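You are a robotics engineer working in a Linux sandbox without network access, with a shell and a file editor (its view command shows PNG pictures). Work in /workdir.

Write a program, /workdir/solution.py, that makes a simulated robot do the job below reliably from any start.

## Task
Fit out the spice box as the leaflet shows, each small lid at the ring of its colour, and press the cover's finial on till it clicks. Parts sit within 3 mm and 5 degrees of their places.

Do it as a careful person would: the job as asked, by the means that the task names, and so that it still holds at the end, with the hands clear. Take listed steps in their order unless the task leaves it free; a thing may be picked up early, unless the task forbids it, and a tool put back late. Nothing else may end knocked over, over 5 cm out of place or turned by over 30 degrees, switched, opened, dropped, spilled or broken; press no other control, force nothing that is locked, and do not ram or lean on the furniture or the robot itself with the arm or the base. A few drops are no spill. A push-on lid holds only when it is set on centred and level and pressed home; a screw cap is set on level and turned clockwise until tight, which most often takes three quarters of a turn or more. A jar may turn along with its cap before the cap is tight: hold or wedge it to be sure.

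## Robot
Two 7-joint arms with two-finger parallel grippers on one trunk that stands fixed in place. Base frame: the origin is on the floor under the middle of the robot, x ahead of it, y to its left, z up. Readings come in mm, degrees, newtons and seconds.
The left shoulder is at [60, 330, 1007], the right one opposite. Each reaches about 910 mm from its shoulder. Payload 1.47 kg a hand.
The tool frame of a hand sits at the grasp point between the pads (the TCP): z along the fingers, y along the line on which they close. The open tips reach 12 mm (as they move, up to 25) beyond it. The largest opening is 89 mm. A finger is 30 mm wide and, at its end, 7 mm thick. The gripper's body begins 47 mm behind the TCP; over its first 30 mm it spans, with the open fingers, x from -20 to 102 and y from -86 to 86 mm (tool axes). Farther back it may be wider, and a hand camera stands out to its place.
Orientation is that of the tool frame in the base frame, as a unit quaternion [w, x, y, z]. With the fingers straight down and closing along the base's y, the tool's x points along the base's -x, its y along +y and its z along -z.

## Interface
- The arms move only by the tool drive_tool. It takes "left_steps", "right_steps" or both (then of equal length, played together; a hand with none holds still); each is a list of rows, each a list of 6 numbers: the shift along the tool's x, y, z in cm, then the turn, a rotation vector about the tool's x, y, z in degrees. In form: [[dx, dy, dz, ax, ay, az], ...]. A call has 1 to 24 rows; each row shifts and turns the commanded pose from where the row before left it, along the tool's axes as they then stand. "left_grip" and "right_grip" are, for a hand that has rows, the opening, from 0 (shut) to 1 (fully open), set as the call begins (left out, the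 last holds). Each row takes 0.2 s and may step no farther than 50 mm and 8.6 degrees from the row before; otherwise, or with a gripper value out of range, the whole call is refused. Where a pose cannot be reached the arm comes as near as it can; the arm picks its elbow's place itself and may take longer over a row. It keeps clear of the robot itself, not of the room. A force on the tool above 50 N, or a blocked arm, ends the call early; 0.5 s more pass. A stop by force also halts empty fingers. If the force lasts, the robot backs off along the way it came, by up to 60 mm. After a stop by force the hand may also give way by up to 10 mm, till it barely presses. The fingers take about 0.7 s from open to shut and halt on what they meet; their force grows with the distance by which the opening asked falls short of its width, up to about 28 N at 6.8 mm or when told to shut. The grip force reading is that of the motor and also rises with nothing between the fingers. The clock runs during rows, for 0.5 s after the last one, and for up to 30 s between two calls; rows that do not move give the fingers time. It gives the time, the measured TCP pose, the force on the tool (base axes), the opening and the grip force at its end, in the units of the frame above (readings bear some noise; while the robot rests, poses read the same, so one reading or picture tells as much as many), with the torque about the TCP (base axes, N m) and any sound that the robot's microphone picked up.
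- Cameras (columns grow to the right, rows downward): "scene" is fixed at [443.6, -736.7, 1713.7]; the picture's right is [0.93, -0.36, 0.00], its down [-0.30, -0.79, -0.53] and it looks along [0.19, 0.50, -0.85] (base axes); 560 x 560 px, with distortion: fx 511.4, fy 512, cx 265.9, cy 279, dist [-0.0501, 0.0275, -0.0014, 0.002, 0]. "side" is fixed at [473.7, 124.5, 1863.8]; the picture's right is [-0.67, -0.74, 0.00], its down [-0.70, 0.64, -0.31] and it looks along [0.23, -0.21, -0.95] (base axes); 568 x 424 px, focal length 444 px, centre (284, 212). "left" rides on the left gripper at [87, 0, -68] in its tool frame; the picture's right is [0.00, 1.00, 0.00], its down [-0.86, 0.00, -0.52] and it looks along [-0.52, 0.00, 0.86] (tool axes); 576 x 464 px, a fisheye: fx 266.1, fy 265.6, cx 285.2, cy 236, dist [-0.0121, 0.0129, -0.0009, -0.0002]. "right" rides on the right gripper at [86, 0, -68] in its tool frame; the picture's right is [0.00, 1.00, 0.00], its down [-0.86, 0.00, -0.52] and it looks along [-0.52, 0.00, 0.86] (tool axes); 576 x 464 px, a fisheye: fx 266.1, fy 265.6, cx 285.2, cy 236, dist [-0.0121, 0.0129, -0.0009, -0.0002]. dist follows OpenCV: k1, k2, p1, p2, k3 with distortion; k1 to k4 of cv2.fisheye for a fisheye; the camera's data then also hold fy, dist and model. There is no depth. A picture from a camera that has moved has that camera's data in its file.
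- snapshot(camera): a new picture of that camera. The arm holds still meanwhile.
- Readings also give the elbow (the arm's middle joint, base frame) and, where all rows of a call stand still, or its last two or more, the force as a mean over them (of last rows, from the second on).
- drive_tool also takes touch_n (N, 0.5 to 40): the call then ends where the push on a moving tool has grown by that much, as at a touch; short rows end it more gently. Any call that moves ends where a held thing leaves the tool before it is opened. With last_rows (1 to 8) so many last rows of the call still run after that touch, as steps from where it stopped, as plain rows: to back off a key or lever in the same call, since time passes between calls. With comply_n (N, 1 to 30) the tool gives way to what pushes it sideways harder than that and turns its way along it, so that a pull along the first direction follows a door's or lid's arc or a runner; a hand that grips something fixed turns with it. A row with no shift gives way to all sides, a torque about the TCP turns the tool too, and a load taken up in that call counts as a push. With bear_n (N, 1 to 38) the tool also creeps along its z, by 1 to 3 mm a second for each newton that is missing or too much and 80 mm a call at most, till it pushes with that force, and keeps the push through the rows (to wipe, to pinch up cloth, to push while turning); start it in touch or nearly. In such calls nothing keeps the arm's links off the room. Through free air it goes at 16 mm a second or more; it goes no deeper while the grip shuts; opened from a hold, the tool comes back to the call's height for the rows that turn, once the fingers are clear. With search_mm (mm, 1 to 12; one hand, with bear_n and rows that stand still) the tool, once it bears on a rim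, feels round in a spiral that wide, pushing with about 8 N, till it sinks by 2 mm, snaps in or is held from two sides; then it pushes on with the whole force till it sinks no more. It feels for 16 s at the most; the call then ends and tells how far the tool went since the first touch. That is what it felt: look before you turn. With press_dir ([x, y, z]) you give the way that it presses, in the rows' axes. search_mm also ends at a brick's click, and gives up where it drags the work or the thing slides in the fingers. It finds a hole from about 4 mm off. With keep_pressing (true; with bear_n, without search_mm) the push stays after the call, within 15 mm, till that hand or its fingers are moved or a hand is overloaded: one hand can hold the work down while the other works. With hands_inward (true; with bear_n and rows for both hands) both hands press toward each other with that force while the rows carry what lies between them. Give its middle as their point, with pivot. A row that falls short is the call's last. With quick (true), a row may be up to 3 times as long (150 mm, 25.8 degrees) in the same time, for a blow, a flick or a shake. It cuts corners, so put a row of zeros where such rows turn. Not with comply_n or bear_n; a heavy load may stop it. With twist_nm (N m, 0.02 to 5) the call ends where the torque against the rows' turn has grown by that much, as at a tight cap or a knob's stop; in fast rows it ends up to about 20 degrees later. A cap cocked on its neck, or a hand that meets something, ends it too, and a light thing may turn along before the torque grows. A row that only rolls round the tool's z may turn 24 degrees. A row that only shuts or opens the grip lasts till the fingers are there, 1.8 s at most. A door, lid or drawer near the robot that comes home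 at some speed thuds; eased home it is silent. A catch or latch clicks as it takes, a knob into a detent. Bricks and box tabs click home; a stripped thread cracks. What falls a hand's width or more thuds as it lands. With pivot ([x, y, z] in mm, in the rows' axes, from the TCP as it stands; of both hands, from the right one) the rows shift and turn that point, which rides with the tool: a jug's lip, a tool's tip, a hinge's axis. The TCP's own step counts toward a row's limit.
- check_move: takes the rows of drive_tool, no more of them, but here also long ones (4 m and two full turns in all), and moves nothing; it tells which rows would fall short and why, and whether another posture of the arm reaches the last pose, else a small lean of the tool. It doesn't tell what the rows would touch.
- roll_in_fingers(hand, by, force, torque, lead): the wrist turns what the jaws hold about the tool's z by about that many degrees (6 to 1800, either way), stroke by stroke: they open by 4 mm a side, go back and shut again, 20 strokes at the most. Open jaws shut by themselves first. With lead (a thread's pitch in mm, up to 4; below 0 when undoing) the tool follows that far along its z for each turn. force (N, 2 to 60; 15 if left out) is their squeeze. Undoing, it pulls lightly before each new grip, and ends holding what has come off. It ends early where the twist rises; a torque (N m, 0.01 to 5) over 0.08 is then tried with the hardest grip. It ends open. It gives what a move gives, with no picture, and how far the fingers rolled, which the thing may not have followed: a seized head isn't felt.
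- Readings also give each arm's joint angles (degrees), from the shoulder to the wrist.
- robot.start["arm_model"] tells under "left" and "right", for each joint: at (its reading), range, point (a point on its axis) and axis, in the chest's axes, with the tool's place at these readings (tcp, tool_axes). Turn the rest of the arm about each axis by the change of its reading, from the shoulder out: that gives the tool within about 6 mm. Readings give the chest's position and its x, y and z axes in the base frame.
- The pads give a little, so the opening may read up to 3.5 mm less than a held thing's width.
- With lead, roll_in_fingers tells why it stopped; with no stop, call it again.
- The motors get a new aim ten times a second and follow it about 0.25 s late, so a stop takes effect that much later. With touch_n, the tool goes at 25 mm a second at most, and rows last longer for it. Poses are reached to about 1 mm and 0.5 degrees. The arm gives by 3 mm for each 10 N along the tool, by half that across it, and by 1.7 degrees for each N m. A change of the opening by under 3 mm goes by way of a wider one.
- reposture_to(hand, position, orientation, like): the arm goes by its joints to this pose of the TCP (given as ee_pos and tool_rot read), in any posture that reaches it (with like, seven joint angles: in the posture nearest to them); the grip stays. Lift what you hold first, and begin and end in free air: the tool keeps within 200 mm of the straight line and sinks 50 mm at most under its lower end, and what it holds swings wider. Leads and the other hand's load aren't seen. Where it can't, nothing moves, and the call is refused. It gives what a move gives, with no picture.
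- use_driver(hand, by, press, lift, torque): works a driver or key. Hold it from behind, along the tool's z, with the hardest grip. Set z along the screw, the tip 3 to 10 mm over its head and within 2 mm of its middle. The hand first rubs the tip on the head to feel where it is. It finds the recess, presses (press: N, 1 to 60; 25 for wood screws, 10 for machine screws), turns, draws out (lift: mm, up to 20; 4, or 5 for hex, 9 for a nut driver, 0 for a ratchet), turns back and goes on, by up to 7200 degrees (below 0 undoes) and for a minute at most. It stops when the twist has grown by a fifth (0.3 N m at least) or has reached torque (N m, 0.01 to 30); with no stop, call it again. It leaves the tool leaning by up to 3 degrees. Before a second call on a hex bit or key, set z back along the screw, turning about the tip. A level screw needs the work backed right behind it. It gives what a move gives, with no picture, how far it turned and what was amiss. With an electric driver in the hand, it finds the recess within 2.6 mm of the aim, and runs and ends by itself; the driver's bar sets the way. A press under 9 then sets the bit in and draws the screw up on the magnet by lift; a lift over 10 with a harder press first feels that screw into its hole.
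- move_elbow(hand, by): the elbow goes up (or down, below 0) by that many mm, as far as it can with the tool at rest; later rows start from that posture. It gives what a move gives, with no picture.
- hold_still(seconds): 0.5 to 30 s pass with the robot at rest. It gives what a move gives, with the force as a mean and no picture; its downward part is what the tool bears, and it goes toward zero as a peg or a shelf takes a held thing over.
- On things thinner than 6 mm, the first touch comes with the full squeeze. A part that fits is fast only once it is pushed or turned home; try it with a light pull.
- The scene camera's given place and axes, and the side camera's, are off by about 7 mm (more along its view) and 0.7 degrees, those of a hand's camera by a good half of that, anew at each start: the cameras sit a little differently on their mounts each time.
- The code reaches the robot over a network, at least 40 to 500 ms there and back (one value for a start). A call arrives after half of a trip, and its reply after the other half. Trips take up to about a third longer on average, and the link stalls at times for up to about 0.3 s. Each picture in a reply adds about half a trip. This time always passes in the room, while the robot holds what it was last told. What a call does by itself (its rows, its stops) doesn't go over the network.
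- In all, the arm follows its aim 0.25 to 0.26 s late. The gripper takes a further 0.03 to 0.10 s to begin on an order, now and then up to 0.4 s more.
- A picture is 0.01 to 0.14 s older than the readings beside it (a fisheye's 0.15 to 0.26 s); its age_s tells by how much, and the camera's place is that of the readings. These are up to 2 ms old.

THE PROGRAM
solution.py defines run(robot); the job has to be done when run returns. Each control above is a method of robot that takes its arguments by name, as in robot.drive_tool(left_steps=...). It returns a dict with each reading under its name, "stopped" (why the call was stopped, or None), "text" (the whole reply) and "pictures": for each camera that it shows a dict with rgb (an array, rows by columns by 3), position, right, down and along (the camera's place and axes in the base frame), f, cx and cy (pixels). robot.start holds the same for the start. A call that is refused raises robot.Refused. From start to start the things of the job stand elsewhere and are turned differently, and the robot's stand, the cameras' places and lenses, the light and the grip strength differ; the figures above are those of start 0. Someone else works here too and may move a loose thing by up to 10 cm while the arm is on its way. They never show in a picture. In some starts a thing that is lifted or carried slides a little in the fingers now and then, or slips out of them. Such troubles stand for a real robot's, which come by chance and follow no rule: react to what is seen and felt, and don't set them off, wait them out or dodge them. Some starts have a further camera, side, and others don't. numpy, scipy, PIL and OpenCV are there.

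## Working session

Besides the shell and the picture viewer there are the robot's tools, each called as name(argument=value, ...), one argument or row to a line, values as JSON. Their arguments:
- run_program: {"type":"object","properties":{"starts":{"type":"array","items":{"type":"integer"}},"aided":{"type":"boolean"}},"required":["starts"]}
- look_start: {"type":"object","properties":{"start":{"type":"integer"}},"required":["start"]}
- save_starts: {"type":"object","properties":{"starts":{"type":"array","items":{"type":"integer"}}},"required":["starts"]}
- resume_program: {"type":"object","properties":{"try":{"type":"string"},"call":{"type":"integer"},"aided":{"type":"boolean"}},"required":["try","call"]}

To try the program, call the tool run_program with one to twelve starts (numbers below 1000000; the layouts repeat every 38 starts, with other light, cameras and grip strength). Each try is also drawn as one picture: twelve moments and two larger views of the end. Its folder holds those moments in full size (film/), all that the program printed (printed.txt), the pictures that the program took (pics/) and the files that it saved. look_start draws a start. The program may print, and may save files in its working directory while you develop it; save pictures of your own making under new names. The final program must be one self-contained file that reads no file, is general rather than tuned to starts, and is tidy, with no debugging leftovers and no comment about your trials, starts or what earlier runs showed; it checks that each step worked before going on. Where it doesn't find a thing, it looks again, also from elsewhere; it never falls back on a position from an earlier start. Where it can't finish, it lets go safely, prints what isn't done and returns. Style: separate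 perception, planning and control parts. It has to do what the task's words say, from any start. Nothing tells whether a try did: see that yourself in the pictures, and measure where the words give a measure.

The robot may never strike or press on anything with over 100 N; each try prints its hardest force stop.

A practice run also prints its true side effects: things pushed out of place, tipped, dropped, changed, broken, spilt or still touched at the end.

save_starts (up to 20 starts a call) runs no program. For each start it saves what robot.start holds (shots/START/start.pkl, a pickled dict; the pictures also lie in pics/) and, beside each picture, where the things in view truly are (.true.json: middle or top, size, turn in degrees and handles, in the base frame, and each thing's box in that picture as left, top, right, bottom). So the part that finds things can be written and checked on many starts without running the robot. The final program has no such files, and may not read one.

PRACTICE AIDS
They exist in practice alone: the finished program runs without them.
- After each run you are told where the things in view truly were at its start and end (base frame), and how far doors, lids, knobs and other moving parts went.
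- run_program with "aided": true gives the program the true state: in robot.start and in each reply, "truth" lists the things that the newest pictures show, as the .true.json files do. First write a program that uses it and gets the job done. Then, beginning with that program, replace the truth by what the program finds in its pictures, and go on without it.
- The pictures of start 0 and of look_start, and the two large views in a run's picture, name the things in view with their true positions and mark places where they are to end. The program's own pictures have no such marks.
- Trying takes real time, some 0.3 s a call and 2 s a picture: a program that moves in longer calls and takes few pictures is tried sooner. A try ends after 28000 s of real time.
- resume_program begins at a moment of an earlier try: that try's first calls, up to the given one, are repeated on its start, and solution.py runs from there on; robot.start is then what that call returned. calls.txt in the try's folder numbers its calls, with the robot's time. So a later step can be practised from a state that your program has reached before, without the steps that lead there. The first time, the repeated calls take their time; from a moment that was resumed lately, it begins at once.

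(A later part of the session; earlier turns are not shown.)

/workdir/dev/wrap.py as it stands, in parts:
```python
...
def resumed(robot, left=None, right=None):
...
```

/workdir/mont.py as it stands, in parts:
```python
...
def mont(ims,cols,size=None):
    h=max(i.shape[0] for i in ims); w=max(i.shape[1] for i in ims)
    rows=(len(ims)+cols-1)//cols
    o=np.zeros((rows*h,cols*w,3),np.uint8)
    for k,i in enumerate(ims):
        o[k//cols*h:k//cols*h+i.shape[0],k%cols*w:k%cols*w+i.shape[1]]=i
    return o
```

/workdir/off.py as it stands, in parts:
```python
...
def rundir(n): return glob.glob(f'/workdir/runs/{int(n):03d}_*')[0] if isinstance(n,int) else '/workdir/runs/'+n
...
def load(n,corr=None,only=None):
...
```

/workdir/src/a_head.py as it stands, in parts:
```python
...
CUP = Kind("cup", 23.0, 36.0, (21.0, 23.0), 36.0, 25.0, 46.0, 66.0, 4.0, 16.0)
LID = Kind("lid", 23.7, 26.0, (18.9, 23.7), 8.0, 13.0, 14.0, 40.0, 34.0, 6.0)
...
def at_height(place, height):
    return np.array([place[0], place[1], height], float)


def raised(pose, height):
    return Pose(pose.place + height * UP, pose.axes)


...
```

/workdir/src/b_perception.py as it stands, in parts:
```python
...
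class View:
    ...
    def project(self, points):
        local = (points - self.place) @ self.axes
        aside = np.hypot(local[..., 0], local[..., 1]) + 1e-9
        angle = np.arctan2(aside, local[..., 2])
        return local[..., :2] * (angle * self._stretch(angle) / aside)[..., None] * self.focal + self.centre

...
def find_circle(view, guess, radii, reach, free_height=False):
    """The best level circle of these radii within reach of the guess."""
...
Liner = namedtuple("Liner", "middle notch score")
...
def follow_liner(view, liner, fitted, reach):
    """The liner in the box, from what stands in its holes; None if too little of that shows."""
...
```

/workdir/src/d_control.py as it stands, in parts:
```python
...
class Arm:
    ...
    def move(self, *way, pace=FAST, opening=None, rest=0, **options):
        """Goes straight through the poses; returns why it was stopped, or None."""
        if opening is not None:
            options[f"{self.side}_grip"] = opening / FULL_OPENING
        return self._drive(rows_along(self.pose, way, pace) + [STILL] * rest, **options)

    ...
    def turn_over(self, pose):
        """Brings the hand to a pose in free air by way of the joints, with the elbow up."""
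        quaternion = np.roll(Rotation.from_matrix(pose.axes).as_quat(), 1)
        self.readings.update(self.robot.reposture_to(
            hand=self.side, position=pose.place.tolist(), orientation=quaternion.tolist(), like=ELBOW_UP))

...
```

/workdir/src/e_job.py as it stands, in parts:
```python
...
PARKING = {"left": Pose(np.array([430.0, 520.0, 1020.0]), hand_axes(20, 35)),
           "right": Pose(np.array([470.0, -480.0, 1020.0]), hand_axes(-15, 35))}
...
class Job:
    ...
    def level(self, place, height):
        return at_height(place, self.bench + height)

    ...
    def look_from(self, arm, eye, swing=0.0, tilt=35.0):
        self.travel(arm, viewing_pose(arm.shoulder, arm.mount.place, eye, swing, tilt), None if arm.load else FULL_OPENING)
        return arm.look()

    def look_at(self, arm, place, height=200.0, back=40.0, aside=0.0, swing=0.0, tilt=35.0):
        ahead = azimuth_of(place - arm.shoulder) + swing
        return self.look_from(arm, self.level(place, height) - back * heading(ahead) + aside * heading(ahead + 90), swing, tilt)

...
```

```bash
cd /workdir && cat src/e_job.py dev/wrap.py dev/x3.py build.py lg.sh tr.sh off.py
```

```text
# ======================================================================================
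# The job
# ======================================================================================

PARKING = {"left": Pose(np.array([430.0, 520.0, 1020.0]), hand_axes(20, 35)),
           "right": Pose(np.array([470.0, -480.0, 1020.0]), hand_axes(-15, 35))}
# Height, way back, way aside, swing and tilt of the views that a camera is calibrated by.
CALIBRATION_VIEWS = ((200, 30, 0, 0, 30), (200, 50, -70, 40, 35), (200, 70, 70, 15, 48),
                     (260, 110, 0, 0, 42), (200, 70, -70, -15, 48), (200, 50, 70, -40, 35))


class Job:
    def __init__(self, robot):
        readings = dict(robot.start)
        self.left, self.right = (Arm(robot, side, readings) for side in ("left", "right"))
        self.bench = BENCH_HEIGHT
        self.liner = None
        self.fitted = [None] * 8
        self.parts = []

    def level(self, place, height):
        return at_height(place, self.bench + height)

    def travel(self, arm, goal, opening=None, height=112.0):
        arm.travel(goal, self.bench + height, opening)

    def look_from(self, arm, eye, swing=0.0, tilt=35.0):
        self.travel(arm, viewing_pose(arm.shoulder, arm.mount.place, eye, swing, tilt), None if arm.load else FULL_OPENING)
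        return arm.look()

    def look_at(self, arm, place, height=200.0, back=40.0, aside=0.0, swing=0.0, tilt=35.0):
        ahead = azimuth_of(place - arm.shoulder) + swing
        return self.look_from(arm, self.level(place, height) - back * heading(ahead) + aside * heading(ahead + 90), swing, tilt)

    def park(self, arm):
        self.travel(arm, PARKING[arm.side], FULL_OPENING, 180.0)

    def get_ready(self):
        for arm in (self.left, self.right):
            arm.move(Pose(PARKING[arm.side].place, arm.pose.axes))
            arm.turn_over(PARKING[arm.side])

    def calibrate(self, arm, liner):
        views = [self.look_at(arm, liner.middle, *stance) for stance in CALIBRATION_VIEWS]
        arm.mount.correction, liner, miss = calibrate(views, [find_liner(view, liner.middle, 130) for view in views])
        trace("calibrated", arm.side, arm.mount.correction, liner, miss)  #dbg
        return liner

    def fit_liner(self):
        arm = self.left
        view = self.look_from(arm, self.level((770, 130), 260))
        liner = find_liner(view, self.level((830, 130), LINER_HEIGHT), 150)
        trace("liner", liner)  #dbg
        liner = self.calibrate(arm, liner)
        self.bench = liner.middle[2] - LINER_HEIGHT
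        box = find_circle(self.look_from(arm, self.level((740, -130), 260)), self.level((770, -150), BOX_HEIGHT), BOX_RIM, 150)
        trace("box", box)  #dbg
        view = self.look_at(arm, box.middle, 200, 45, 0, -15, 36)
        box = find_circle(view, box.middle, BOX_RIM, 15)
        key = find_key(view, box.middle)
        trace("box", box, key, refine_circle(view, box.middle, BOX_RIM, True))  #dbg
        seat = Pose(self.level(box.middle, BOX_FLOOR + LINER_HEIGHT), turned(key * UP))
        view = self.look_at(arm, liner.middle, 190, 50)
        lying = liner_pose(view, find_liner(view, liner.middle, 130))
        trace("liner", lying.place, turn_between(np.eye(3), lying.axes))  #dbg
        lying = Pose(self.level(lying.place, LINER_HEIGHT), turned(azimuth_of(lying.axes[:, 0]) * UP))
        pinch = liner_pinch(arm.shoulder, lying, seat)
        pose = composed(lying, pinch)
        trace("reach", spare_reach(arm.shoulder, pose), spare_reach(arm.shoulder, composed(seat, pinch)), pose.axes[:, 2])  #dbg
        self.travel(arm, raised(pose, 22), SPAN_OPENING, 70)
        arm.lower(pose, 4)
        arm.pinch(SPAN)
        arm.move(raised(arm.pose, 50), pace=10)
        self.travel(arm, raised(composed(seat, pinch), 38), height=arm.pose.place[2] - self.bench)
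        held = liner_pose(arm.look(), Liner(seat.place + 38 * UP, key, 0))
        trace("held", held.place - seat.place, turn_between(seat.axes, held.axes))  #dbg
        pose = composed(seat, seen_from(held, arm.pose))
        arm.steady(raised(pose, 31))
        gap = arm.lower(raised(pose, -2), 4, 3) - 2
        held = liner_pose(arm.look(), Liner(seat.place + gap * UP, key, 0))
        trace("gap", gap, held.place - seat.place, turn_between(seat.axes, held.axes))  #dbg
        arm.release(SPAN_OPENING)
        view = self.look_at(arm, box.middle)
        self.liner = find_liner(view, seat.place, 30)
        held = liner_pose(view, self.liner)
        trace("seated", held.place - seat.place, turn_between(seat.axes, held.axes))  #dbg
        self.park(arm)

    def obstacles(self, without=None):
        loose = [Obstacle(part.place + part.kind.height * UP, part.kind.radius) for part in self.parts if part is not without]
        holes = [Obstacle(self.level(self.hole(hole), kind.seat + kind.height), kind.radius)
                 for hole, kind in enumerate(self.fitted) if kind and hole != without]
        return loose + holes + [Obstacle(self.level(self.liner.middle, BOX_HEIGHT), BOX_RADIUS)]

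    def hole(self, hole):
        return self.liner.middle + hole_offsets(self.liner.notch)[hole]

    def loose(self, kind):
        return [part for part in self.parts if part.kind is kind]

    def survey(self):
        arm = self.right
        views = [self.look_from(arm, self.level((560, y), 265), -0.5 * azimuth_of(self.level((560, y), 0) - arm.shoulder))
                 for y in (250, 100, -50, -200, -380, -560)]
        self.parts = find_parts(views, self.bench, self.liner.middle)

    def pick(self, arm, part, tilt):
        """Looks at the part from close by and pinches it; returns its underside's middle in the tool frame."""
        kind = part.kind
        _, pose = best_pinch(arm.shoulder, part.place + kind.pinch * UP, tilt, kind.width, kind.opening, self.obstacles(part))
        ahead = heading(azimuth_of(pose.axes[:, 2]))
        over = 48 - kind.pinch + (25 if kind is COVER else 5)
        self.travel(arm, Pose(pose.place + over * UP - 40 * ahead, pose.axes), kind.opening)
        found = find_circle(arm.look(), part.place + kind.mark_height * UP, kind.mark, 15)
        trace("pick", kind.name, found, found.middle - part.place, tilt, azimuth_of(ahead))  #dbg
        if found.score < 0.5:
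            raise Trouble(f"the {kind.name} is not where it was")
        place = at_height(found.middle, part.place[2])
        pose, part.place = Pose(pose.place + place - part.place, pose.axes), place
        arm.move(raised(pose, kind.height - kind.pinch + 8))
        if arm.lower(pose, 4) > 3 or not arm.pinch(kind.width):
            raise Trouble(f"the fingers missed the {kind.name}")
        self.parts.remove(part)
        hold = seen_from(arm.pose, Pose(place, np.eye(3))).place
        trace("hold", hold, pose.axes.T @ (place - pose.place))  #dbg
        return hold * (1, 0, 1)

    def set_down(self, arm, kind, hold, tilt, spot):
        _, pose = best_pinch(arm.shoulder, spot + kind.pinch * UP, tilt, kind.width, kind.opening, self.obstacles())
        pose = Pose(spot - pose.axes @ hold, pose.axes)
        self.travel(arm, raised(pose, 10), height=pose.place[2] - self.bench + 48)
        arm.lower(raised(pose, -3), 3)
        place = at_height(arm.pose.place + arm.pose.axes @ hold, self.bench)
        arm.release(kind.opening)
        self.parts.append(Part(kind, place))

    def bring_near(self, part):
        """The left arm sets a part that only it reaches where the right arm reaches it too."""
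        def both_reach(spot):
            corners = [spot + part.kind.pinch * UP]
            return spot[0] > 575 and all(best_tilt(arm.shoulder, part.kind, corners) == 38 for arm in (self.left, self.right))
        spot = free_spot(part.place, part.kind.radius, self.obstacles(part), both_reach)
        tilt = best_tilt(self.left.shoulder, part.kind, [place + part.kind.pinch * UP for place in (part.place, spot)])
        self.set_down(self.left, part.kind, self.pick(self.left, part, tilt), tilt, spot)

    def fit(self, part, hole):
        arm, kind = self.right, part.kind
        short = 4.0 if kind is CUP else 0.0
        corner = self.level(self.hole(hole), kind.seat + short + kind.pinch)
        tilt = best_tilt(arm.shoulder, kind, [part.place + kind.pinch * UP, corner])
        hold = self.pick(arm, part, tilt)
        _, pose = best_pinch(arm.shoulder, corner, tilt, kind.width, kind.width + 6, self.obstacles(hole)[:-1])
        ahead = heading(azimuth_of(pose.axes[:, 2]))
        over = kind.height + 10 - short
        self.travel(arm, Pose(pose.place + over * UP - 55 * ahead, pose.axes), height=pose.place[2] + over - self.bench)
        view = arm.look()
        self.liner = follow_liner(view, self.liner, self.fitted, 8) or follow_liner(view, self.liner, self.fitted, 120)
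        target = circle_at_hole(view, self.liner, hole, self.fitted[hole])
        expected = arm.pose.place + arm.pose.axes @ hold + kind.mark_height * UP
        held = find_circle(view, expected, kind.mark, 4)
        trace("fit", hole, azimuth_of(ahead), self.liner, "target", target.score, target.middle - self.hole(hole), "held", held.score, turned(azimuth_of(ahead) * UP).T @ (held.middle - expected), turned(azimuth_of(ahead) * UP).T @ (refine_circle(view, held.middle, kind.mark, True) - expected))  #dbg
        pose = Pose(self.level(target.middle, kind.seat + short) - pose.axes @ hold, pose.axes)
        arm.move(raised(pose, over), raised(pose, kind.lead - short + 4), pace=CARRYING, rest=1)
        for nudge in ((0, 0), (0, 0), (1.2, 0), (-1.2, 0), (0, 1.2), (0, -1.2)):
            goal = Pose(pose.place + at_height(nudge, 0), pose.axes)
            arm.steady(raised(goal, kind.lead - short + 4))
            gap = arm.lower(raised(goal, 0 if short else -3), 5) - (0 if short else 3)
            trace("gap", gap, arm.pose.place - pose.place)  #dbg
            if gap < 3:
                break
        arm.release(kind.width + 7)
        self.fitted[hole] = kind
        self.travel(arm, Pose(pose.place + (over + 10) * UP - 55 * ahead, pose.axes), height=pose.place[2] + over + 10 - self.bench)
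        view = arm.look()
        self.liner = follow_liner(view, self.liner, self.fitted, 8)
        seated = circle_at_hole(view, self.liner, hole, kind)
        trace("seated", seated.score, seated.middle - self.hole(hole), refine_circle(view, seated.middle, kind.mark, True) - seated.middle, self.liner)  #dbg

    def fit_cups(self):
        far = [cup for cup in self.loose(CUP) if not best_tilt(self.right.shoulder, CUP, [cup.place + CUP.pinch * UP])]
        if far:
            self.park(self.right)
            for cup in far:
                self.bring_near(cup)
            self.park(self.left)
        for hole in sorted(range(8), key=lambda hole: -apart(self.hole(hole), self.right.shoulder)):
            self.fit(min(self.loose(CUP), key=lambda cup: apart(cup.place, self.liner.middle)), hole)

    def fit_lids(self):
        for hole in sorted(range(8), key=lambda hole: -apart(self.hole(hole), self.right.shoulder)):
            self.fit(min(self.loose(LID), key=lambda lid: lid.mismatch[hole]), hole)


def run(robot):
    job = Job(robot)
    job.get_ready()
    job.fit_liner()
    job.liner = job.calibrate(job.right, job.liner)
    job.bench = job.liner.middle[2] - LINER_TOP
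    job.survey()
    job.fit_cups()
    job.fit_lids()


# ---- development wrapper ----
import pickle as _pickle, traceback as _tb, time as _time
np.set_printoptions(suppress=True, precision=2, linewidth=220)
_LOG = None
def trace(*a):
    print("   #", *[round(x, 2) if isinstance(x, float) else x for x in a], file=_LOG, flush=True)
class _Spy:
    def __init__(s, robot):
        s._r = robot; s.start = robot.start; s.Refused = robot.Refused; s.n = 0; s.shots = []; s.last = robot.start; s.cmd = {}
    def __getattr__(s, name):
        f = getattr(s._r, name)
        def call(**kw):
            s.n += 1
            r = f(**kw)
            if name == "snapshot":
                c = kw["camera"]
                s.shots.append((s.n, c, {k: v for k, v in r["pictures"][c].items() if k != "rgb"}, s.last[c + "_ee_pos"], s.last[c + "_opening"], (r.get("truth"), s.last[c + "_tool_rot"], s.last[c + "_joint angles"])))
                print(s.n, "snap", c, file=_LOG, flush=True)
            else:
                s.last = r
                h = kw.get("hand") or ("left" if "left_steps" in kw else "right")
                o = {k: (round(v, 2) if isinstance(v, float) else v) for k, v in kw.items() if "steps" not in k and k not in ("hand", "position", "orientation", "like", "press_dir")}
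                if name == "reposture_to": s.cmd[h] = Pose(np.array(kw["position"]), Rotation.from_quat(np.roll(kw["orientation"], -1)).as_matrix())
                now = Pose(np.array(r[h + "_ee_pos"]), Rotation.from_quat(np.roll(r[h + "_tool_rot"], -1)).as_matrix())
                if h not in s.cmd or r["stopped"] or "bear_n" in kw: s.cmd[h] = now
                else:
                    for row in kw.get(h + "_steps", ()): p, A = s.cmd[h]; s.cmd[h] = Pose(p + A @ row[:3] * 10, A @ turned(row[3:]))
                o = {k.split("_")[-1] if "grip" in k else k: v for k, v in o.items()}
                err = "n" + str((now.place - s.cmd[h].place).round(1)) + str((s.cmd[h].axes @ turn_between(s.cmd[h].axes, now.axes)).round(1))
                extra = {k: v for k, v in r.items() if k not in _KNOWN and "allow" not in k and not k.startswith("stopped")}
                print(s.n, r["clock"], h[0], len(kw.get(h + "_steps", ())), o or "", r[h + "_ee_pos"], err, "F", r[h + "_force"], "o", r[h + "_opening"], r[h + "_grip_force"],
                      np.array(r[h + "_joint angles"]).round().astype(int), (r["stopped"] or "").replace("stopped in ", "")[:75], extra or "", file=_LOG, flush=True)
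                if "search_mm" in kw or "bear_n" in kw: print("      ", [l for l in r["text"].split("\n") if l.split(":")[0] not in _KNOWN and "allow" not in l], file=_LOG, flush=True)
            return r
        return call
_KNOWN = {"stopped", "text", "clock", "chest position", "chest axes", "truth", "pictures"} | {h + "_" + k for h in ("left", "right") for k in ("ee_pos", "tool_rot", "force", "mean force", "moment", "opening", "grip_force", "joint angles", "elbow")}
_run = run
def run(robot):
    global _LOG
    _LOG = open("log.txt", "w"); spy = _Spy(robot); t = _time.time()
    try:
        _run(spy)
    except Exception:
        _tb.print_exc(); _tb.print_exc(file=_LOG)
    print("real", round(_time.time() - t), "cpu", round(_time.process_time()), "clock", spy.last["clock"], "calls", spy.n)
    _LOG.close()
    _pickle.dump(({k: v for k, v in spy.start.items() if k != "pictures"}, {c: {k: v for k, v in p.items() if k != "rgb"} for c, p in spy.start["pictures"].items()}, spy.shots), open("shots.pkl", "wb"))

def resumed(robot, left=None, right=None):
    import copy
    robot.start = dict(robot.start)
    robot.start["pictures"] = {c: robot.snapshot(camera=c)["pictures"][c] for c in ("left", "right")}
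    job = Job(robot)
    if left is not None: job.left.mount.correction = np.array(left, float)
    if right is not None: job.right.mount.correction = np.array(right, float)
    return job

def run(robot):
    job = resumed(robot, [3.98, 1.82, -5.84, -0.17, -0.16, 0.18], [5.71, 0.72, -0.46, -0.2, -0.15, 0.39])
    job.liner = Liner(np.array([815.28, -145.83, 760.06]), 5.56, 1); job.bench = 740.06
    job.survey(); job.fit_cups(); job.fit_lids()
    arm = job.right
    job.look_at(arm, job.liner.middle)
    cover = job.loose(COVER)[0]
    job.look_at(arm, cover.place, 230, 50); job.look_at(arm, cover.place, 230, 0); job.look_at(arm, cover.place, 200, 120, 0, 0, 50)
    job.look_at(arm, job.loose(FINIAL)[0].place, 190, 20)
import sys,glob
s=''.join(open(f).read() for f in sorted(glob.glob('/workdir/src/*.py')))
if 'final' in sys.argv:
    s=''.join(l for l in s.splitlines(True) if not l.rstrip().endswith('#dbg'))
else:
    for f in sys.argv[1:]: s+=open(f).read()
    s+=open('/workdir/dev/wrap.py').read()
compile(s,'solution.py','exec')
open('/workdir/solution.py','w').write(s); print(len(s.splitlines()),'lines')
#!/bin/bash
# lg.sh dir from to
awk -v a=$2 -v b=$3 '{ if ($1 ~ /^[0-9]+$/) n=$1; if (n>=a && n<=b) print }' runs/$1/log.txt | grep -v ' snap ' | sed 's/  */ /g; s/np.float64//g; s/array//g; s/\(\.[0-9][0-9]\)[0-9]*/\1/g' | cut -c1-${4:-190}
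#!/bin/bash
# tr.sh dir pattern
awk '{ if ($1 ~ /^[0-9]+$/) n=$1; else print n, $0 }' runs/$1/log.txt | grep -E "${2:-.}" | sed 's/  */ /g; s/np.float64//g; s/array//g; s/\(\.[0-9][0-9]\)[0-9]*/\1/g; s/Liner(middle=(//; s/Circle(middle=(//; s/[(),]//g; s/ # / /; s/\[ /[/g; s/ \]/]/g' | cut -c1-${3:-200}
import pickle,time,sys,glob,os,json
exec(''.join(open(f).read() for f in sorted(glob.glob('/workdir/src/*.py'))))
from mont import mont
np.set_printoptions(suppress=True,precision=2,linewidth=190)
def trace(*a): print('  #',*a)
def q2R(q): return Rotation.from_quat(np.roll(q,-1)).as_matrix()
def save(f,im): cv2.imwrite(f,np.clip(im,0,255).astype(np.uint8)[...,::-1])
def rundir(n): return glob.glob(f'/workdir/runs/{int(n):03d}_*')[0] if isinstance(n,int) else '/workdir/runs/'+n
def corrections(n):
    import re
    out=[]
    for l in open(rundir(n)+'/log.txt'):
        m=re.search(r'calibrated (\w+ )?\[(.*?)\]',l)
        if m: out.append(((m.group(1) or '').strip(),np.array(m.group(2).split(),float)))
    return {(h or ('left','right')[min(i,1)]):c for i,(h,c) in enumerate(out)}
def load(n,corr=None,only=None):
    d=rundir(n); st,pics,shots=pickle.load(open(d+'/shots.pkl','rb'))
    M={h:Mount(pics[h],Pose(np.array(st[h+'_ee_pos']),q2R(st[h+'_tool_rot']))) for h in('left','right')}
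    for h,c in (corrections(n) if corr is None else corr).items(): M[h].correction=np.array(c,float)
    V={}; files=sorted(f for f in glob.glob(d+'/pics/*.png') if not os.path.basename(f).startswith('000'))
    files=files[len(files)-len(shots):]
    for f,(k,c,p,tcp,o,truth) in zip(files,shots):
        if c in M and (only is None or k in only):
            V[k]=View(dict(p,rgb=cv2.imread(f)[...,::-1]),M[c],np.array(tcp),o); V[k].truth=truth; V[k].cam=c; V[k].opening=o
    return V
def truth(s):
    t={}
    for f in glob.glob(f'/workdir/shots/{s%38}/pics/*.true.json'):
        for x in json.load(open(f))['things']: t[(x['name'],tuple(x['centre']))]=x
    return list(t.values())
def ortho(v,mid,half,step=0.25): return v.sample(grid_around(np.array(mid,float),half,step))[0][::-1,::-1]
def polar(v,mid,r0,r1,step=0.1,n=1080):
    return v.sample(np.array(mid,float)+heading(np.linspace(-180,180,n,endpoint=False))[None]*np.arange(r0,r1,step)[:,None,None])[0]
```

```bash
cd /workdir && ls runs runs/012* runs/012*/pics | head -120; cat mont.py crop.py; tail -5 runs/012*/log.txt; tail -5 runs/012*/calls.txt; ls shots | tr '\n' ' '
```

```text
runs:
003_start0
004_start0
005_start0
005_start7
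006_start0
007_start0
008_start0
009_start7
010_start0
010_start28
010_start32
011_start32
012_start32

runs/012_start32:
calls.txt
film
film.png
log.txt
pics
printed.txt
shots.pkl
solution.py

runs/012_start32/pics:
068_left.json
068_left.png
069_right.json
069_right.png
071_right.json
071_right.png
074_right.json
074_right.png
076_right.json
076_right.png
078_right.json
078_right.png
081_right.json
081_right.png
083_right.json
083_right.png
087_left.json
087_left.png
099_right.json
099_right.png
105_right.json
105_right.png
111_right.json
111_right.png
113_right.json
113_right.png
119_right.json
119_right.png
125_right.json
125_right.png
127_right.json
127_right.png
133_right.json
133_right.png
140_right.json
140_right.png
142_right.json
142_right.png
148_right.json
148_right.png
158_right.json
158_right.png
161_right.json
161_right.png
166_right.json
166_right.png
174_right.json
174_right.png
177_right.json
177_right.png
182_right.json
182_right.png
192_right.json
192_right.png
194_right.json
194_right.png
200_right.json
200_right.png
207_right.json
207_right.png
209_right.json
209_right.png
216_right.json
216_right.png
229_right.json
229_right.png
231_right.json
231_right.png
236_right.json
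236_right.png
246_right.json
246_right.png
248_right.json
248_right.png
254_right.json
254_right.png
261_right.json
261_right.png
263_right.json
263_right.png
269_right.json
269_right.png
275_right.json
275_right.png
277_right.json
277_right.png
import cv2,numpy as np,sys
def mont(ims,cols,size=None):
    h=max(i.shape[0] for i in ims); w=max(i.shape[1] for i in ims)
    rows=(len(ims)+cols-1)//cols
    o=np.zeros((rows*h,cols*w,3),np.uint8)
    for k,i in enumerate(ims):
        o[k//cols*h:k//cols*h+i.shape[0],k%cols*w:k%cols*w+i.shape[1]]=i
    return o
import sys,cv2
# crop.py in out x0 y0 x1 y1 scale
a=sys.argv
im=cv2.imread(a[1]); x0,y0,x1,y1=map(int,a[3:7]); s=float(a[7])
cv2.imwrite(a[2],cv2.resize(im[y0:y1,x0:x1],None,fx=s,fy=s,interpolation=cv2.INTER_CUBIC))
  File "solution.py", line 834, in fit
    hold = self.pick(arm, part, tilt)
  File "solution.py", line 805, in pick
    raise Trouble(f"the fingers missed the {kind.name}")
<run_path>.Trouble: the fingers missed the lid
233 479.0 s drive_tool
234 479.4 s snapshot
235 480.8 s drive_tool
236 483.4 s drive_tool
237 484.9 s drive_tool
0 1 10 11 12 13 14 15 16 17 18 19 2 20 21 22 23 24 25 26 27 28 29 3 30 31 32 33 34 35 36 37 4 5 6 7 8 9 
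```

View /workdir/start0/pics/000_side.png

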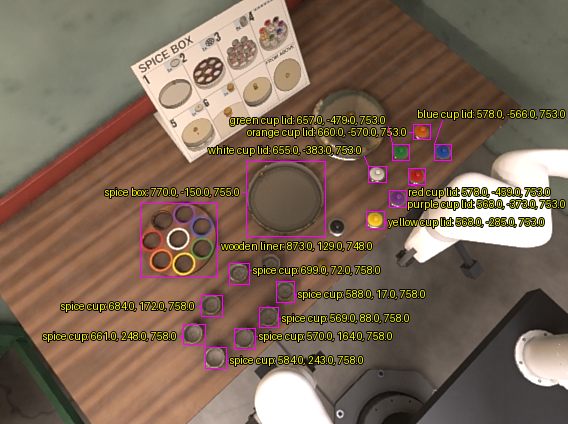

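```bash
cd /workdir && ./lg.sh 012_start32 255 300 220; ./tr.sh 012_start32 "part|calib"; sed -n 225,240p runs/012*/calls.txt; cat runs/012*/printed.txt | tail -20; ls v
```

```text
14 part lid [592. -607.] 0.88 'blue' [0.03 0.63]
14 part lid [574. -463.] 0.86 'red' [0.04 0.28]
14 part lid [660. -256.] 0.85 'black' [0.11 0.69]
14 part lid [562. -293.] 0.85 'purple' [0.05 0.64]
14 part cup [637. 304.] 0.84 
14 part lid [581. -202.] 0.82 'yellow' [0.01 0.33]
14 part lid [658. -528.] 0.8 'orange' [0.01 0.3]
14 part lid [663. -364.] 0.79 'white' [0.12 0.47]
14 part lid [656. -455.] 0.78 'green' [0.03 0.81]
14 part cup [598. 178.] 0.77 
14 part cup [708. 290.] 0.77 
14 part cup [586. 74.] 0.73 
14 part cup [668. 145.] 0.73 
14 part cup [576. -34.] 0.71 
14 part cup [655. 75.] 0.71 
14 part cup [654. -89.] 0.71 
14 part cover [840. -414.] 0.38 
14 part finial [651. -155.] 0.23 
188 hold = self.pickarm part tilt
225 463.5 s drive_tool
226 463.9 s snapshot
227 466.9 s drive_tool
228 468.2 s drive_tool
229 470.4 s drive_tool
230 472.2 s drive_tool
231 474.6 s drive_tool
232 475.1 s snapshot
233 479.0 s drive_tool
234 479.4 s snapshot
235 480.8 s drive_tool
236 483.4 s drive_tool
237 484.9 s drive_tool
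Traceback (most recent call last):
  File "solution.py", line 939, in run
    _run(spy)
    ~~~~^^^^^
  File "solution.py", line 890, in run
    job.survey(); job.fit_cups(); job.fit_lids()
                                  ~~~~~~~~~~~~^^
  File "solution.py", line 874, in fit_lids
    self.fit(min(self.loose(LID), key=lambda lid: lid.mismatch[hole]), hole)
    ~~~~~~~~^^^^^^^^^^^^^^^^^^^^^^^^^^^^^^^^^^^^^^^^^^^^^^^^^^^^^^^^^^^^^^^^
  File "solution.py", line 834, in fit
    hold = self.pick(arm, part, tilt)
  File "solution.py", line 805, in pick
    raise Trouble(f"the fingers missed the {kind.name}")
<run_path>.Trouble: the fingers missed the lid
real 434 cpu 17 clock 484.9 calls 188
005_start0_left.npy
005_start0_right.npy
005_start7_left.npy
a.png
b.png
c.png
m0.png
m18.png
m27.png
m36.png
m9.png
```

```bash
cd /workdir && cat > dev/x4.py <<'EOF'

def run(robot):
    job = resumed(robot, [3.98, 1.82, -5.84, -0.17, -0.16, 0.18], [5.71, 0.72, -0.46, -0.2, -0.15, 0.39])
    job.liner = Liner(np.array([815.28, -145.83, 760.06]), 5.56, 1); job.bench = 740.06
    arm = job.right
    arm.move(raised(arm.pose, 120))
    arm.turn_over(PARKING["right"])
    cover = np.array([840., -414, 740.06]); fin = np.array([651., -155, 740.06])
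    job.look_at(arm, cover, 240, 60); job.look_at(arm, cover, 230, 0); job.look_at(arm, cover, 200, 130, 0, 0, 55)
    job.look_at(arm, cover, 190, 200, 0, 0, 70)
    job.look_at(arm, fin, 190, 0, 0, 0, 25); job.look_at(arm, fin, 190, 100, 0, 0, 50)
    job.look_at(arm, job.liner.middle, 220, 40)
    job.look_from(arm, job.level((800, -100), 300), -15, 80)
EOF
python3 build.py dev/x4.py
```

```text
956 lines
```

resume_program(
  try="012_start32",
  call=232,
  aided=true,
)

```text
start 32: the program ran to its end; ended at 507 s after 20 calls; force stops 0; side effects: none; picture: runs/013_start32/film.png
truly, at the start (base frame, mm): spice box middle [814.0, -145.0, 755.0], turned -85.0 degrees; wooden liner middle [837.0, 112.0, 748.0], turned -66.0 degrees; spice cup middle [634.0, 306.0, 758.0], turned -74.0 degrees; white cup lid middle [662.0, -363.0, 753.0], turned -93.0 degrees; spice cup middle [595.0, 179.0, 758.0], turned -103.0 degrees; red cup lid middle [573.0, -461.0, 753.0], turned -82.0 degrees; spice cup middle [583.0, 75.0, 758.0], turned -81.0 degrees; orange cup lid middle [657.0, -526.0, 753.0], turned -79.0 degrees; spice cup middle [574.0, -33.0, 758.0], turned -95.0 degrees; yellow cup lid middle [580.0, -201.0, 753.0], turned -97.0 degrees; spice cup middle [704.0, 290.0, 758.0], turned -94.0 degrees; green cup lid middle [655.0, -453.0, 753.0], turned -92.0 degrees; spice cup middle [664.0, 146.0, 758.0], turned -92.0 degrees; blue cup lid middle [591.0, -605.0, 753.0], turned -78.0 degrees; spice cup middle [653.0, 76.0, 758.0], turned -99.0 degrees; purple cup lid middle [559.0, -292.0, 753.0], turned -89.0 degrees
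truly, at the end (base frame, mm): spice box middle [815.0, -145.0, 755.0], turned -85.0 degrees; wooden liner middle [815.0, -146.0, 752.0], turned -85.0 degrees; spice cup middle [748.0, -152.0, 762.0], turned -38.0 degrees; white cup lid middle [662.0, -363.0, 753.0], turned -93.0 degrees; spice cup middle [769.0, -97.0, 762.0], turned -118.0 degrees; red cup lid middle [873.0, -111.0, 787.0], turned -53.0 degrees; spice cup middle [836.0, -211.0, 762.0], turned -102.0 degrees; orange cup lid middle [824.0, -80.0, 787.0], turned -32.0 degrees; spice cup middle [879.0, -170.0, 762.0], turned -103.0 degrees; yellow cup lid middle [580.0, -201.0, 753.0], turned -97.0 degrees; spice cup middle [778.0, -203.0, 762.0], turned -134.0 degrees; green cup lid middle [655.0, -453.0, 753.0], turned -92.0 degrees; spice cup middle [666.0, 145.0, 758.0], turned -92.0 degrees; blue cup lid middle [591.0, -605.0, 753.0], turned -78.0 degrees; spice cup middle [824.0, -79.0, 762.0], turned -144.0 degrees; purple cup lid middle [559.0, -292.0, 753.0], turned -89.0 degrees
real 45 cpu 2 clock 506.3 calls 20
```

```bash
cd /workdir && cat runs/013*/log.txt | cut -c1-200; cat > t5.py <<'EOF'
from off import *
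import sys
fs=sorted(glob.glob(rundir(int(sys.argv[1]))+'/pics/*.png'))
sel=eval('fs['+sys.argv[2]+']') if ':' in sys.argv[2] else [fs[int(i)] for i in sys.argv[2].split(',')]
print(sel)
cv2.imwrite('v/a.png',mont([cv2.imread(f) for f in sel],int(sys.argv[3])))
EOF
python3 t5.py 13 -8: 3
```

```text
1 snap left
2 snap right
3 477.4 r 3  [773.9, -108.7, 978.5] n[0. 0. 0.][0. 0. 0.] F [-0.1, -0.8, 1.1] o 21.1 0.0 [ 54  46 -55  82  68  43 -50]  
4 480.1 r 0  [470.2, -480.2, 1019.6] n[ 0.2 -0.2 -0.4][0.  0.1 0.1] F [-0.7, 0.8, -1.2] o 21.1 0.1 [-16 -30  -4 150   3  25  -8]  
5 483.0 r 10 {'grip': 1.0} [748.1, -403.0, 875.0] n[-0.2  0.2 -0.2][-0.2 -0.1 -0.1] F [0.2, 0.1, 0.3] o 89.1 0.1 [ -6  31   0 106  -2   8   2]  
6 snap right
7 485.4 r 4 {'grip': 1.0} [807.7, -409.1, 863.4] n[-0.2  0.5 -1. ][ 0.1 -0.  -0.1] F [-0.9, -1.0, 0.5] o 89.1 0.0 [-7 43  1 88 -2 14  1]  
8 snap right
9 488.5 r 7 {'grip': 1.0} [717.0, -399.8, 829.9] n[ 0.4  0.6 -0.5][-0.   0.2  0.1] F [-0.6, 0.3, 0.2] o 89.1 0.1 [ -5  38  -2 121  -1 -34   2]  
10 snap right
11 491.7 r 8 {'grip': 1.0} [674.6, -396.2, 824.8] n[-0.1 -0.4 -0.3][ 0.1  0.1 -0.1] F [-0.5, 0.1, 0.2] o 89.1 0.1 [ -4  46  -2 128   0 -64   2]  
12 snap right
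13 495.9 r 13 {'grip': 1.0} [602.0, -168.1, 831.4] n[-0.  -0.1  0. ][-0.1 -0.2 -0.3] F [1.0, 0.4, 0.2] o 89.1 0.2 [ 26  18  -9 129  11   8  -8]  
14 snap right
15 499.6 r 10 {'grip': 1.0} [550.5, -184.2, 818.8] n[-0.5 -0.5 -0.7][ 0.1  0.  -0.2] F [-0.7, -0.8, -0.2] o 89.1 0.0 [  1  25  17 151   6 -45 -10]  
16 snap right
17 503.0 r 9 {'grip': 1.0} [745.8, -160.5, 853.8] n[ 0.9  0.4 -1.1][-0.1  0.   0.1] F [0.2, 1.5, 0.1] o 89.1 0.2 [ 21  36  -7 101  16   8 -13]  
18 snap right
19 506.3 r 8 {'grip': 1.0} [851.4, -97.2, 943.4] n[ 0.4  0.5 -0. ][-0.1  0.   0.1] F [0.0, -0.4, 0.7] o 89.1 0.1 [ 39  66 -26  72  37 -31  -4]  
20 snap right
['/workdir/runs/013_start32/pics/284_right.png', '/workdir/runs/013_start32/pics/286_right.png', '/workdir/runs/013_start32/pics/288_right.png', '/workdir/runs/013_start32/pics/290_right.png', '/workdir/runs/013_start32/pics/292_right.png', '/workdir/runs/013_start32/pics/294_right.png', '/workdir/runs/013_start32/pics/297_right.png', '/workdir/runs/013_start32/pics/299_right.png']
```

View /workdir/v/a.png

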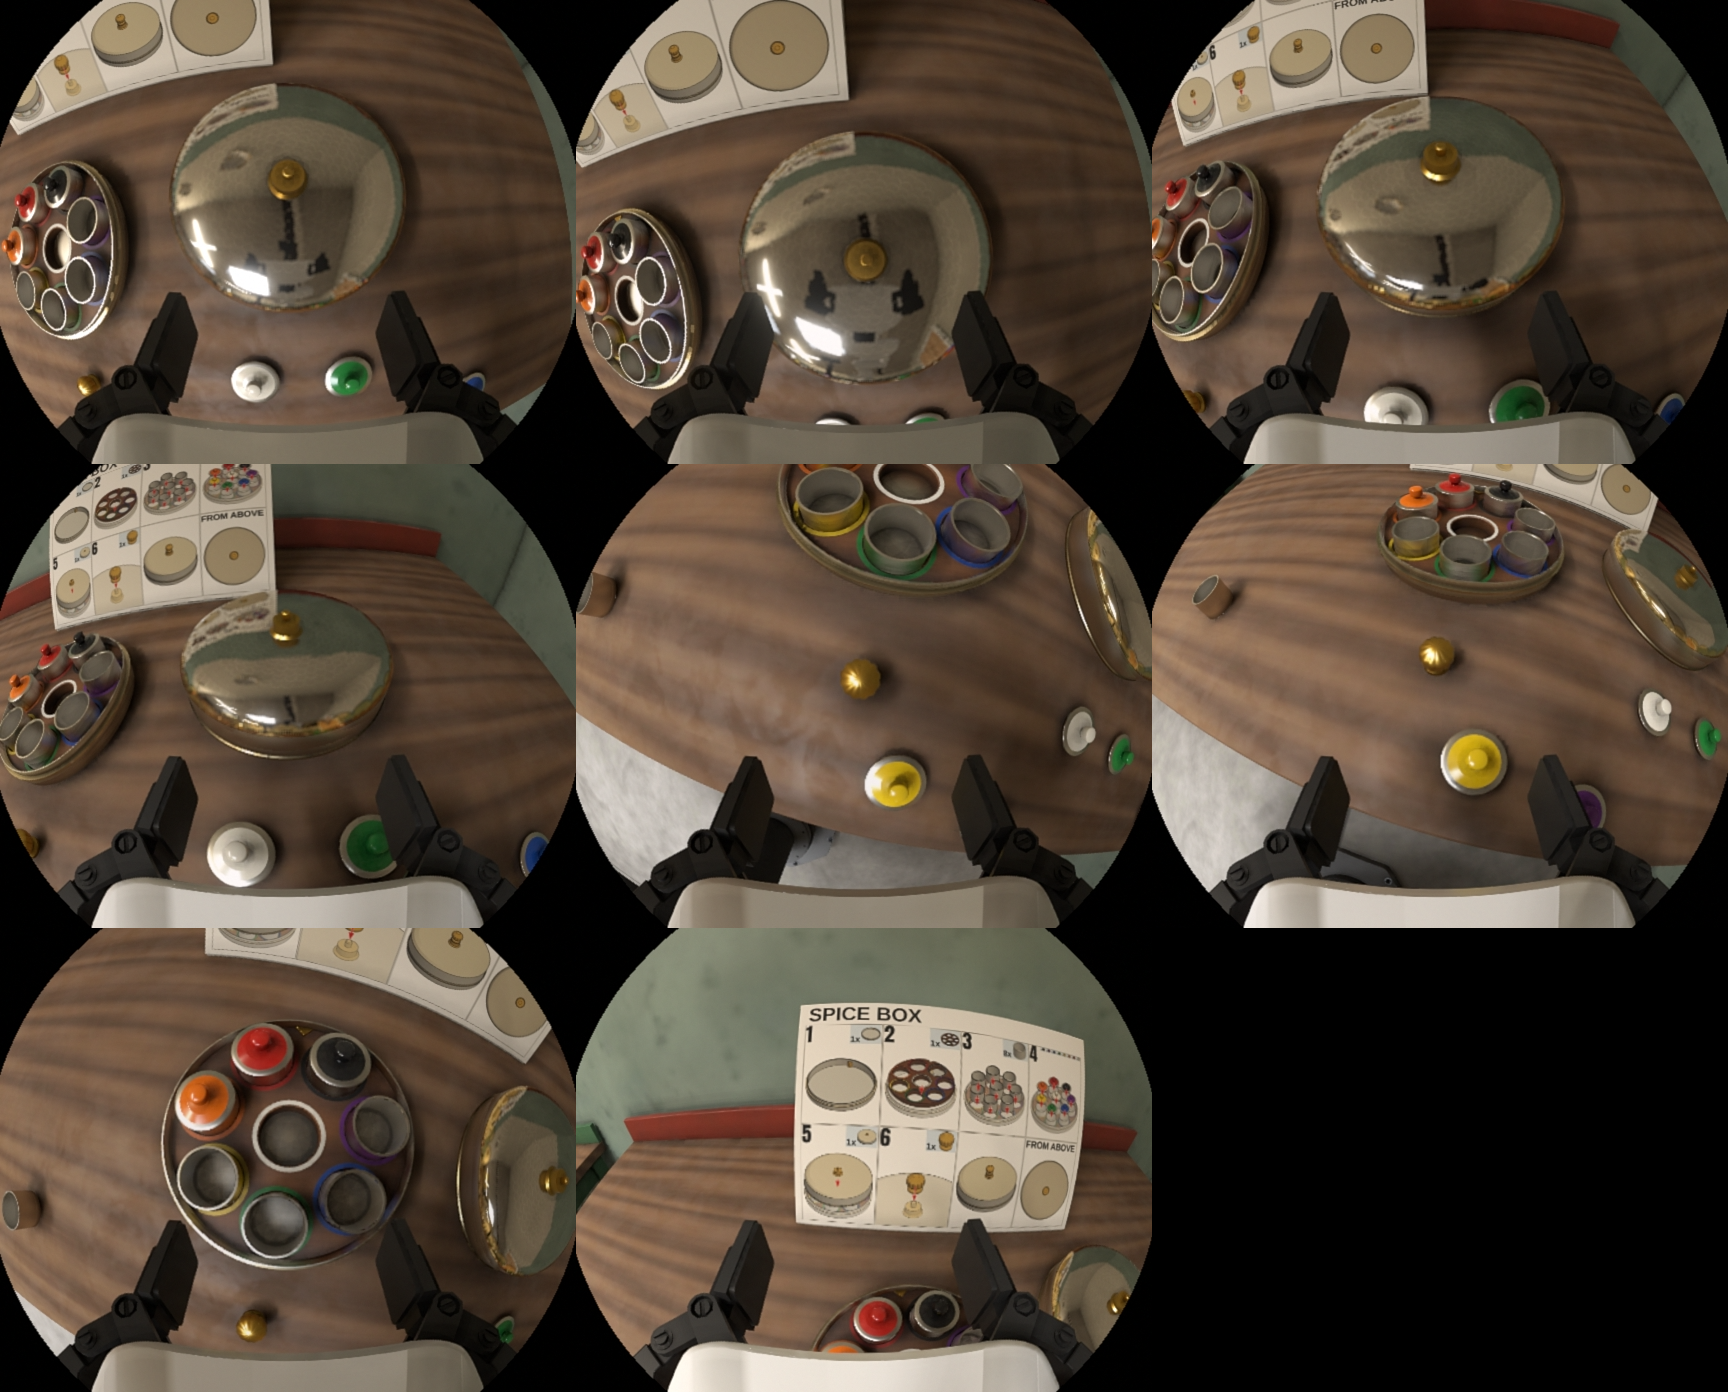

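```bash
cd /workdir && cat > t6.py <<'EOF'
from off import *
corr={'left':[3.98, 1.82, -5.84, -0.17, -0.16, 0.18],'right':[5.71, 0.72, -0.46, -0.2, -0.15, 0.39]}
d=rundir(13); st,pics,shots=pickle.load(open(d+'/shots.pkl','rb'))
print(pics.keys())
EOF
python3 t6.py; python3 - <<'EOF'
import cv2,numpy as np
from mont import mont
d='/workdir/runs/013_start32/pics/'
def c(f,x,y,h=36,s=6): 
    im=cv2.imread(d+f+'_right.png'); return cv2.resize(im[y-h:y+h,x-h:x+h],None,fx=s,fy=s,interpolation=cv2.INTER_CUBIC)
cv2.imwrite('/workdir/v/a.png',mont([c('284',288,178),c('286',289,260),c('288',288,160),c('290',286,162),c('292',285,214),c('294',285,192),c('299',339,262),c('299',410,255)],4))
EOF
```

```text
dict_keys(['left', 'right'])
```

View /workdir/v/a.png

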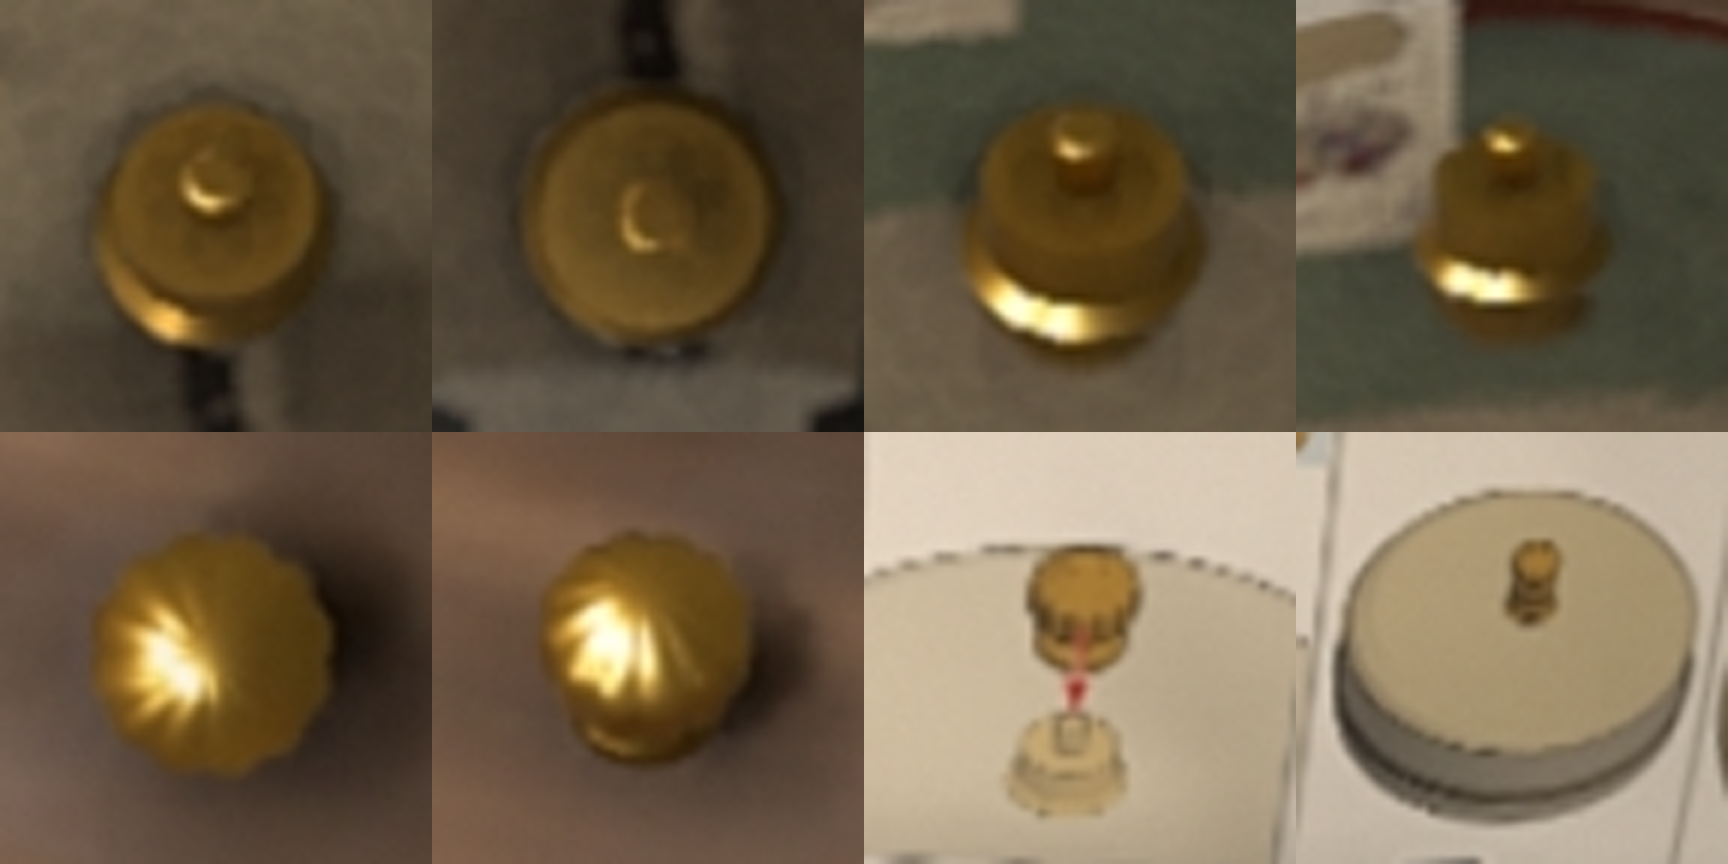

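```bash
cd /workdir && cat > t6.py <<'EOF'
from off import *
corr={'left':[3.98, 1.82, -5.84, -0.17, -0.16, 0.18],'right':[5.71, 0.72, -0.46, -0.2, -0.15, 0.39]}
V=load(13,corr); print(V.keys())
for k in V: print(k,V[k].place)
# liner check
L=Liner(np.array([815.28, -145.83, 760.06]), 5.56, 1)
fit=[LID,LID,CUP,CUP,CUP,CUP,LID,None]
print(follow_liner(V[18],L,fit,8))
def tri(obs):
    def r(x): return np.concatenate([V[k].project(x)-p for k,p in obs])
    f=least_squares(r,[840,-414,800.]); return f.x,f.fun
def px(x,y,u,v): return np.array([x-36+(u+0.5)/6-0.5,y-36+(v+0.5)/6-0.5])
print('pin top',tri([(6,px(288,178,216,178)),(8,px(289,260,655-432,216)),(10,px(288,160,1086-864,132)),(12,px(286,162,1511-1296,135))]))
print('boss top',tri([(6,px(288,178,216,203)),(8,px(289,260,652-432,216)),(10,px(288,160,1085-864,178)),(12,px(286,162,1514-1296,175))]))
print('boss base',tri([(6,px(288,178,213,233)),(8,px(289,260,652-432,216)),(10,px(288,160,1085-864,243)),(12,px(286,162,1514-1296,245))]))
c=tri([(6,px(288,178,216,203)),(8,px(289,260,652-432,216)),(10,px(288,160,1085-864,178)),(12,px(286,162,1514-1296,175))])[0]
for k in (6,8,10,12):
    print(k,[ (r,round(find_circle(V[k],c,(r,),3).score,2)) for r in (3,3.5,4,10,11,11.5,12,12.5,13)])
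for z in (2,6,10,14,18,22,26,30,34):
  for r in (101,102,103,104,105,106):
    cs=[find_circle(V[k],at_height(c,740+z),(r,),2) for k in (6,8,10,12)]
    if np.mean([x.score for x in cs])>0.42: print(z,r,np.array([x.score for x in cs]))
EOF
python3 t6.py
```

```text
dict_keys([1, 2, 6, 8, 10, 12, 14, 16, 18, 20])
1 [ 460.61  528.72 1133.96]
2 [801.95 -94.65 969.59]
6 [ 784.49 -408.42  984.58]
8 [ 844.55 -415.3   972.79]
10 [ 714.72 -400.89  945.47]
12 [ 642.11 -394.5   935.72]
14 [ 655.37 -153.68  932.92]
16 [ 558.48 -184.06  934.12]
18 [ 782.29 -152.84  963.22]
20 [ 800.31 -100.74 1047.03]
Liner(middle=array([ 817.22, -147.11,  760.06]), notch=np.float64(5.090598659125832), score=0.852379560470581)
pin top (array([ 840.18, -416.38,  810.01]), array([-0.15,  0.03,  0.14, -0.03, -0.22,  0.05,  0.27, -0.07]))
boss top (array([ 839.76, -416.31,  802.65]), array([-0.25, -0.43,  0.49,  0.34, -0.15, -0.2 , -0.19,  0.41]))
boss base (array([ 839.53, -416.25,  790.19]), array([ 0.1 , -0.34,  0.28,  0.19, -0.3 ,  0.13, -0.12,  0.02]))
6 [(3, 0.5), (3.5, 0.61), (4, 0.65), (10, 0.57), (11, 0.64), (11.5, 0.74), (12, 0.77), (12.5, 0.75), (13, 0.73)]
8 [(3, 0.35), (3.5, 0.45), (4, 0.5), (10, 0.53), (11, 0.6), (11.5, 0.72), (12, 0.83), (12.5, 0.85), (13, 0.82)]
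10 [(3, 0.37), (3.5, 0.35), (4, 0.27), (10, 0.56), (11, 0.55), (11.5, 0.64), (12, 0.68), (12.5, 0.63), (13, 0.52)]
12 [(3, 0.56), (3.5, 0.52), (4, 0.46), (10, 0.42), (11, 0.41), (11.5, 0.41), (12, 0.42), (12.5, 0.4), (13, 0.36)]
22 106 [0.54 0.57 0.34 0.27]
26 102 [0.54 0.56 0.33 0.29]
26 103 [0.57 0.56 0.34 0.3 ]
26 104 [0.58 0.58 0.35 0.29]
26 105 [0.62 0.59 0.35 0.29]
26 106 [0.54 0.62 0.36 0.27]
30 101 [0.6  0.57 0.34 0.29]
30 102 [0.6  0.58 0.36 0.27]
30 103 [0.63 0.58 0.37 0.29]
30 104 [0.55 0.62 0.37 0.29]
30 105 [0.57 0.56 0.42 0.3 ]
30 106 [0.49 0.56 0.42 0.31]
34 101 [0.61 0.59 0.47 0.39]
34 102 [0.59 0.62 0.5  0.41]
34 103 [0.58 0.58 0.49 0.41]
34 104 [0.51 0.55 0.5  0.44]
34 105 [0.36 0.45 0.5  0.39]
```

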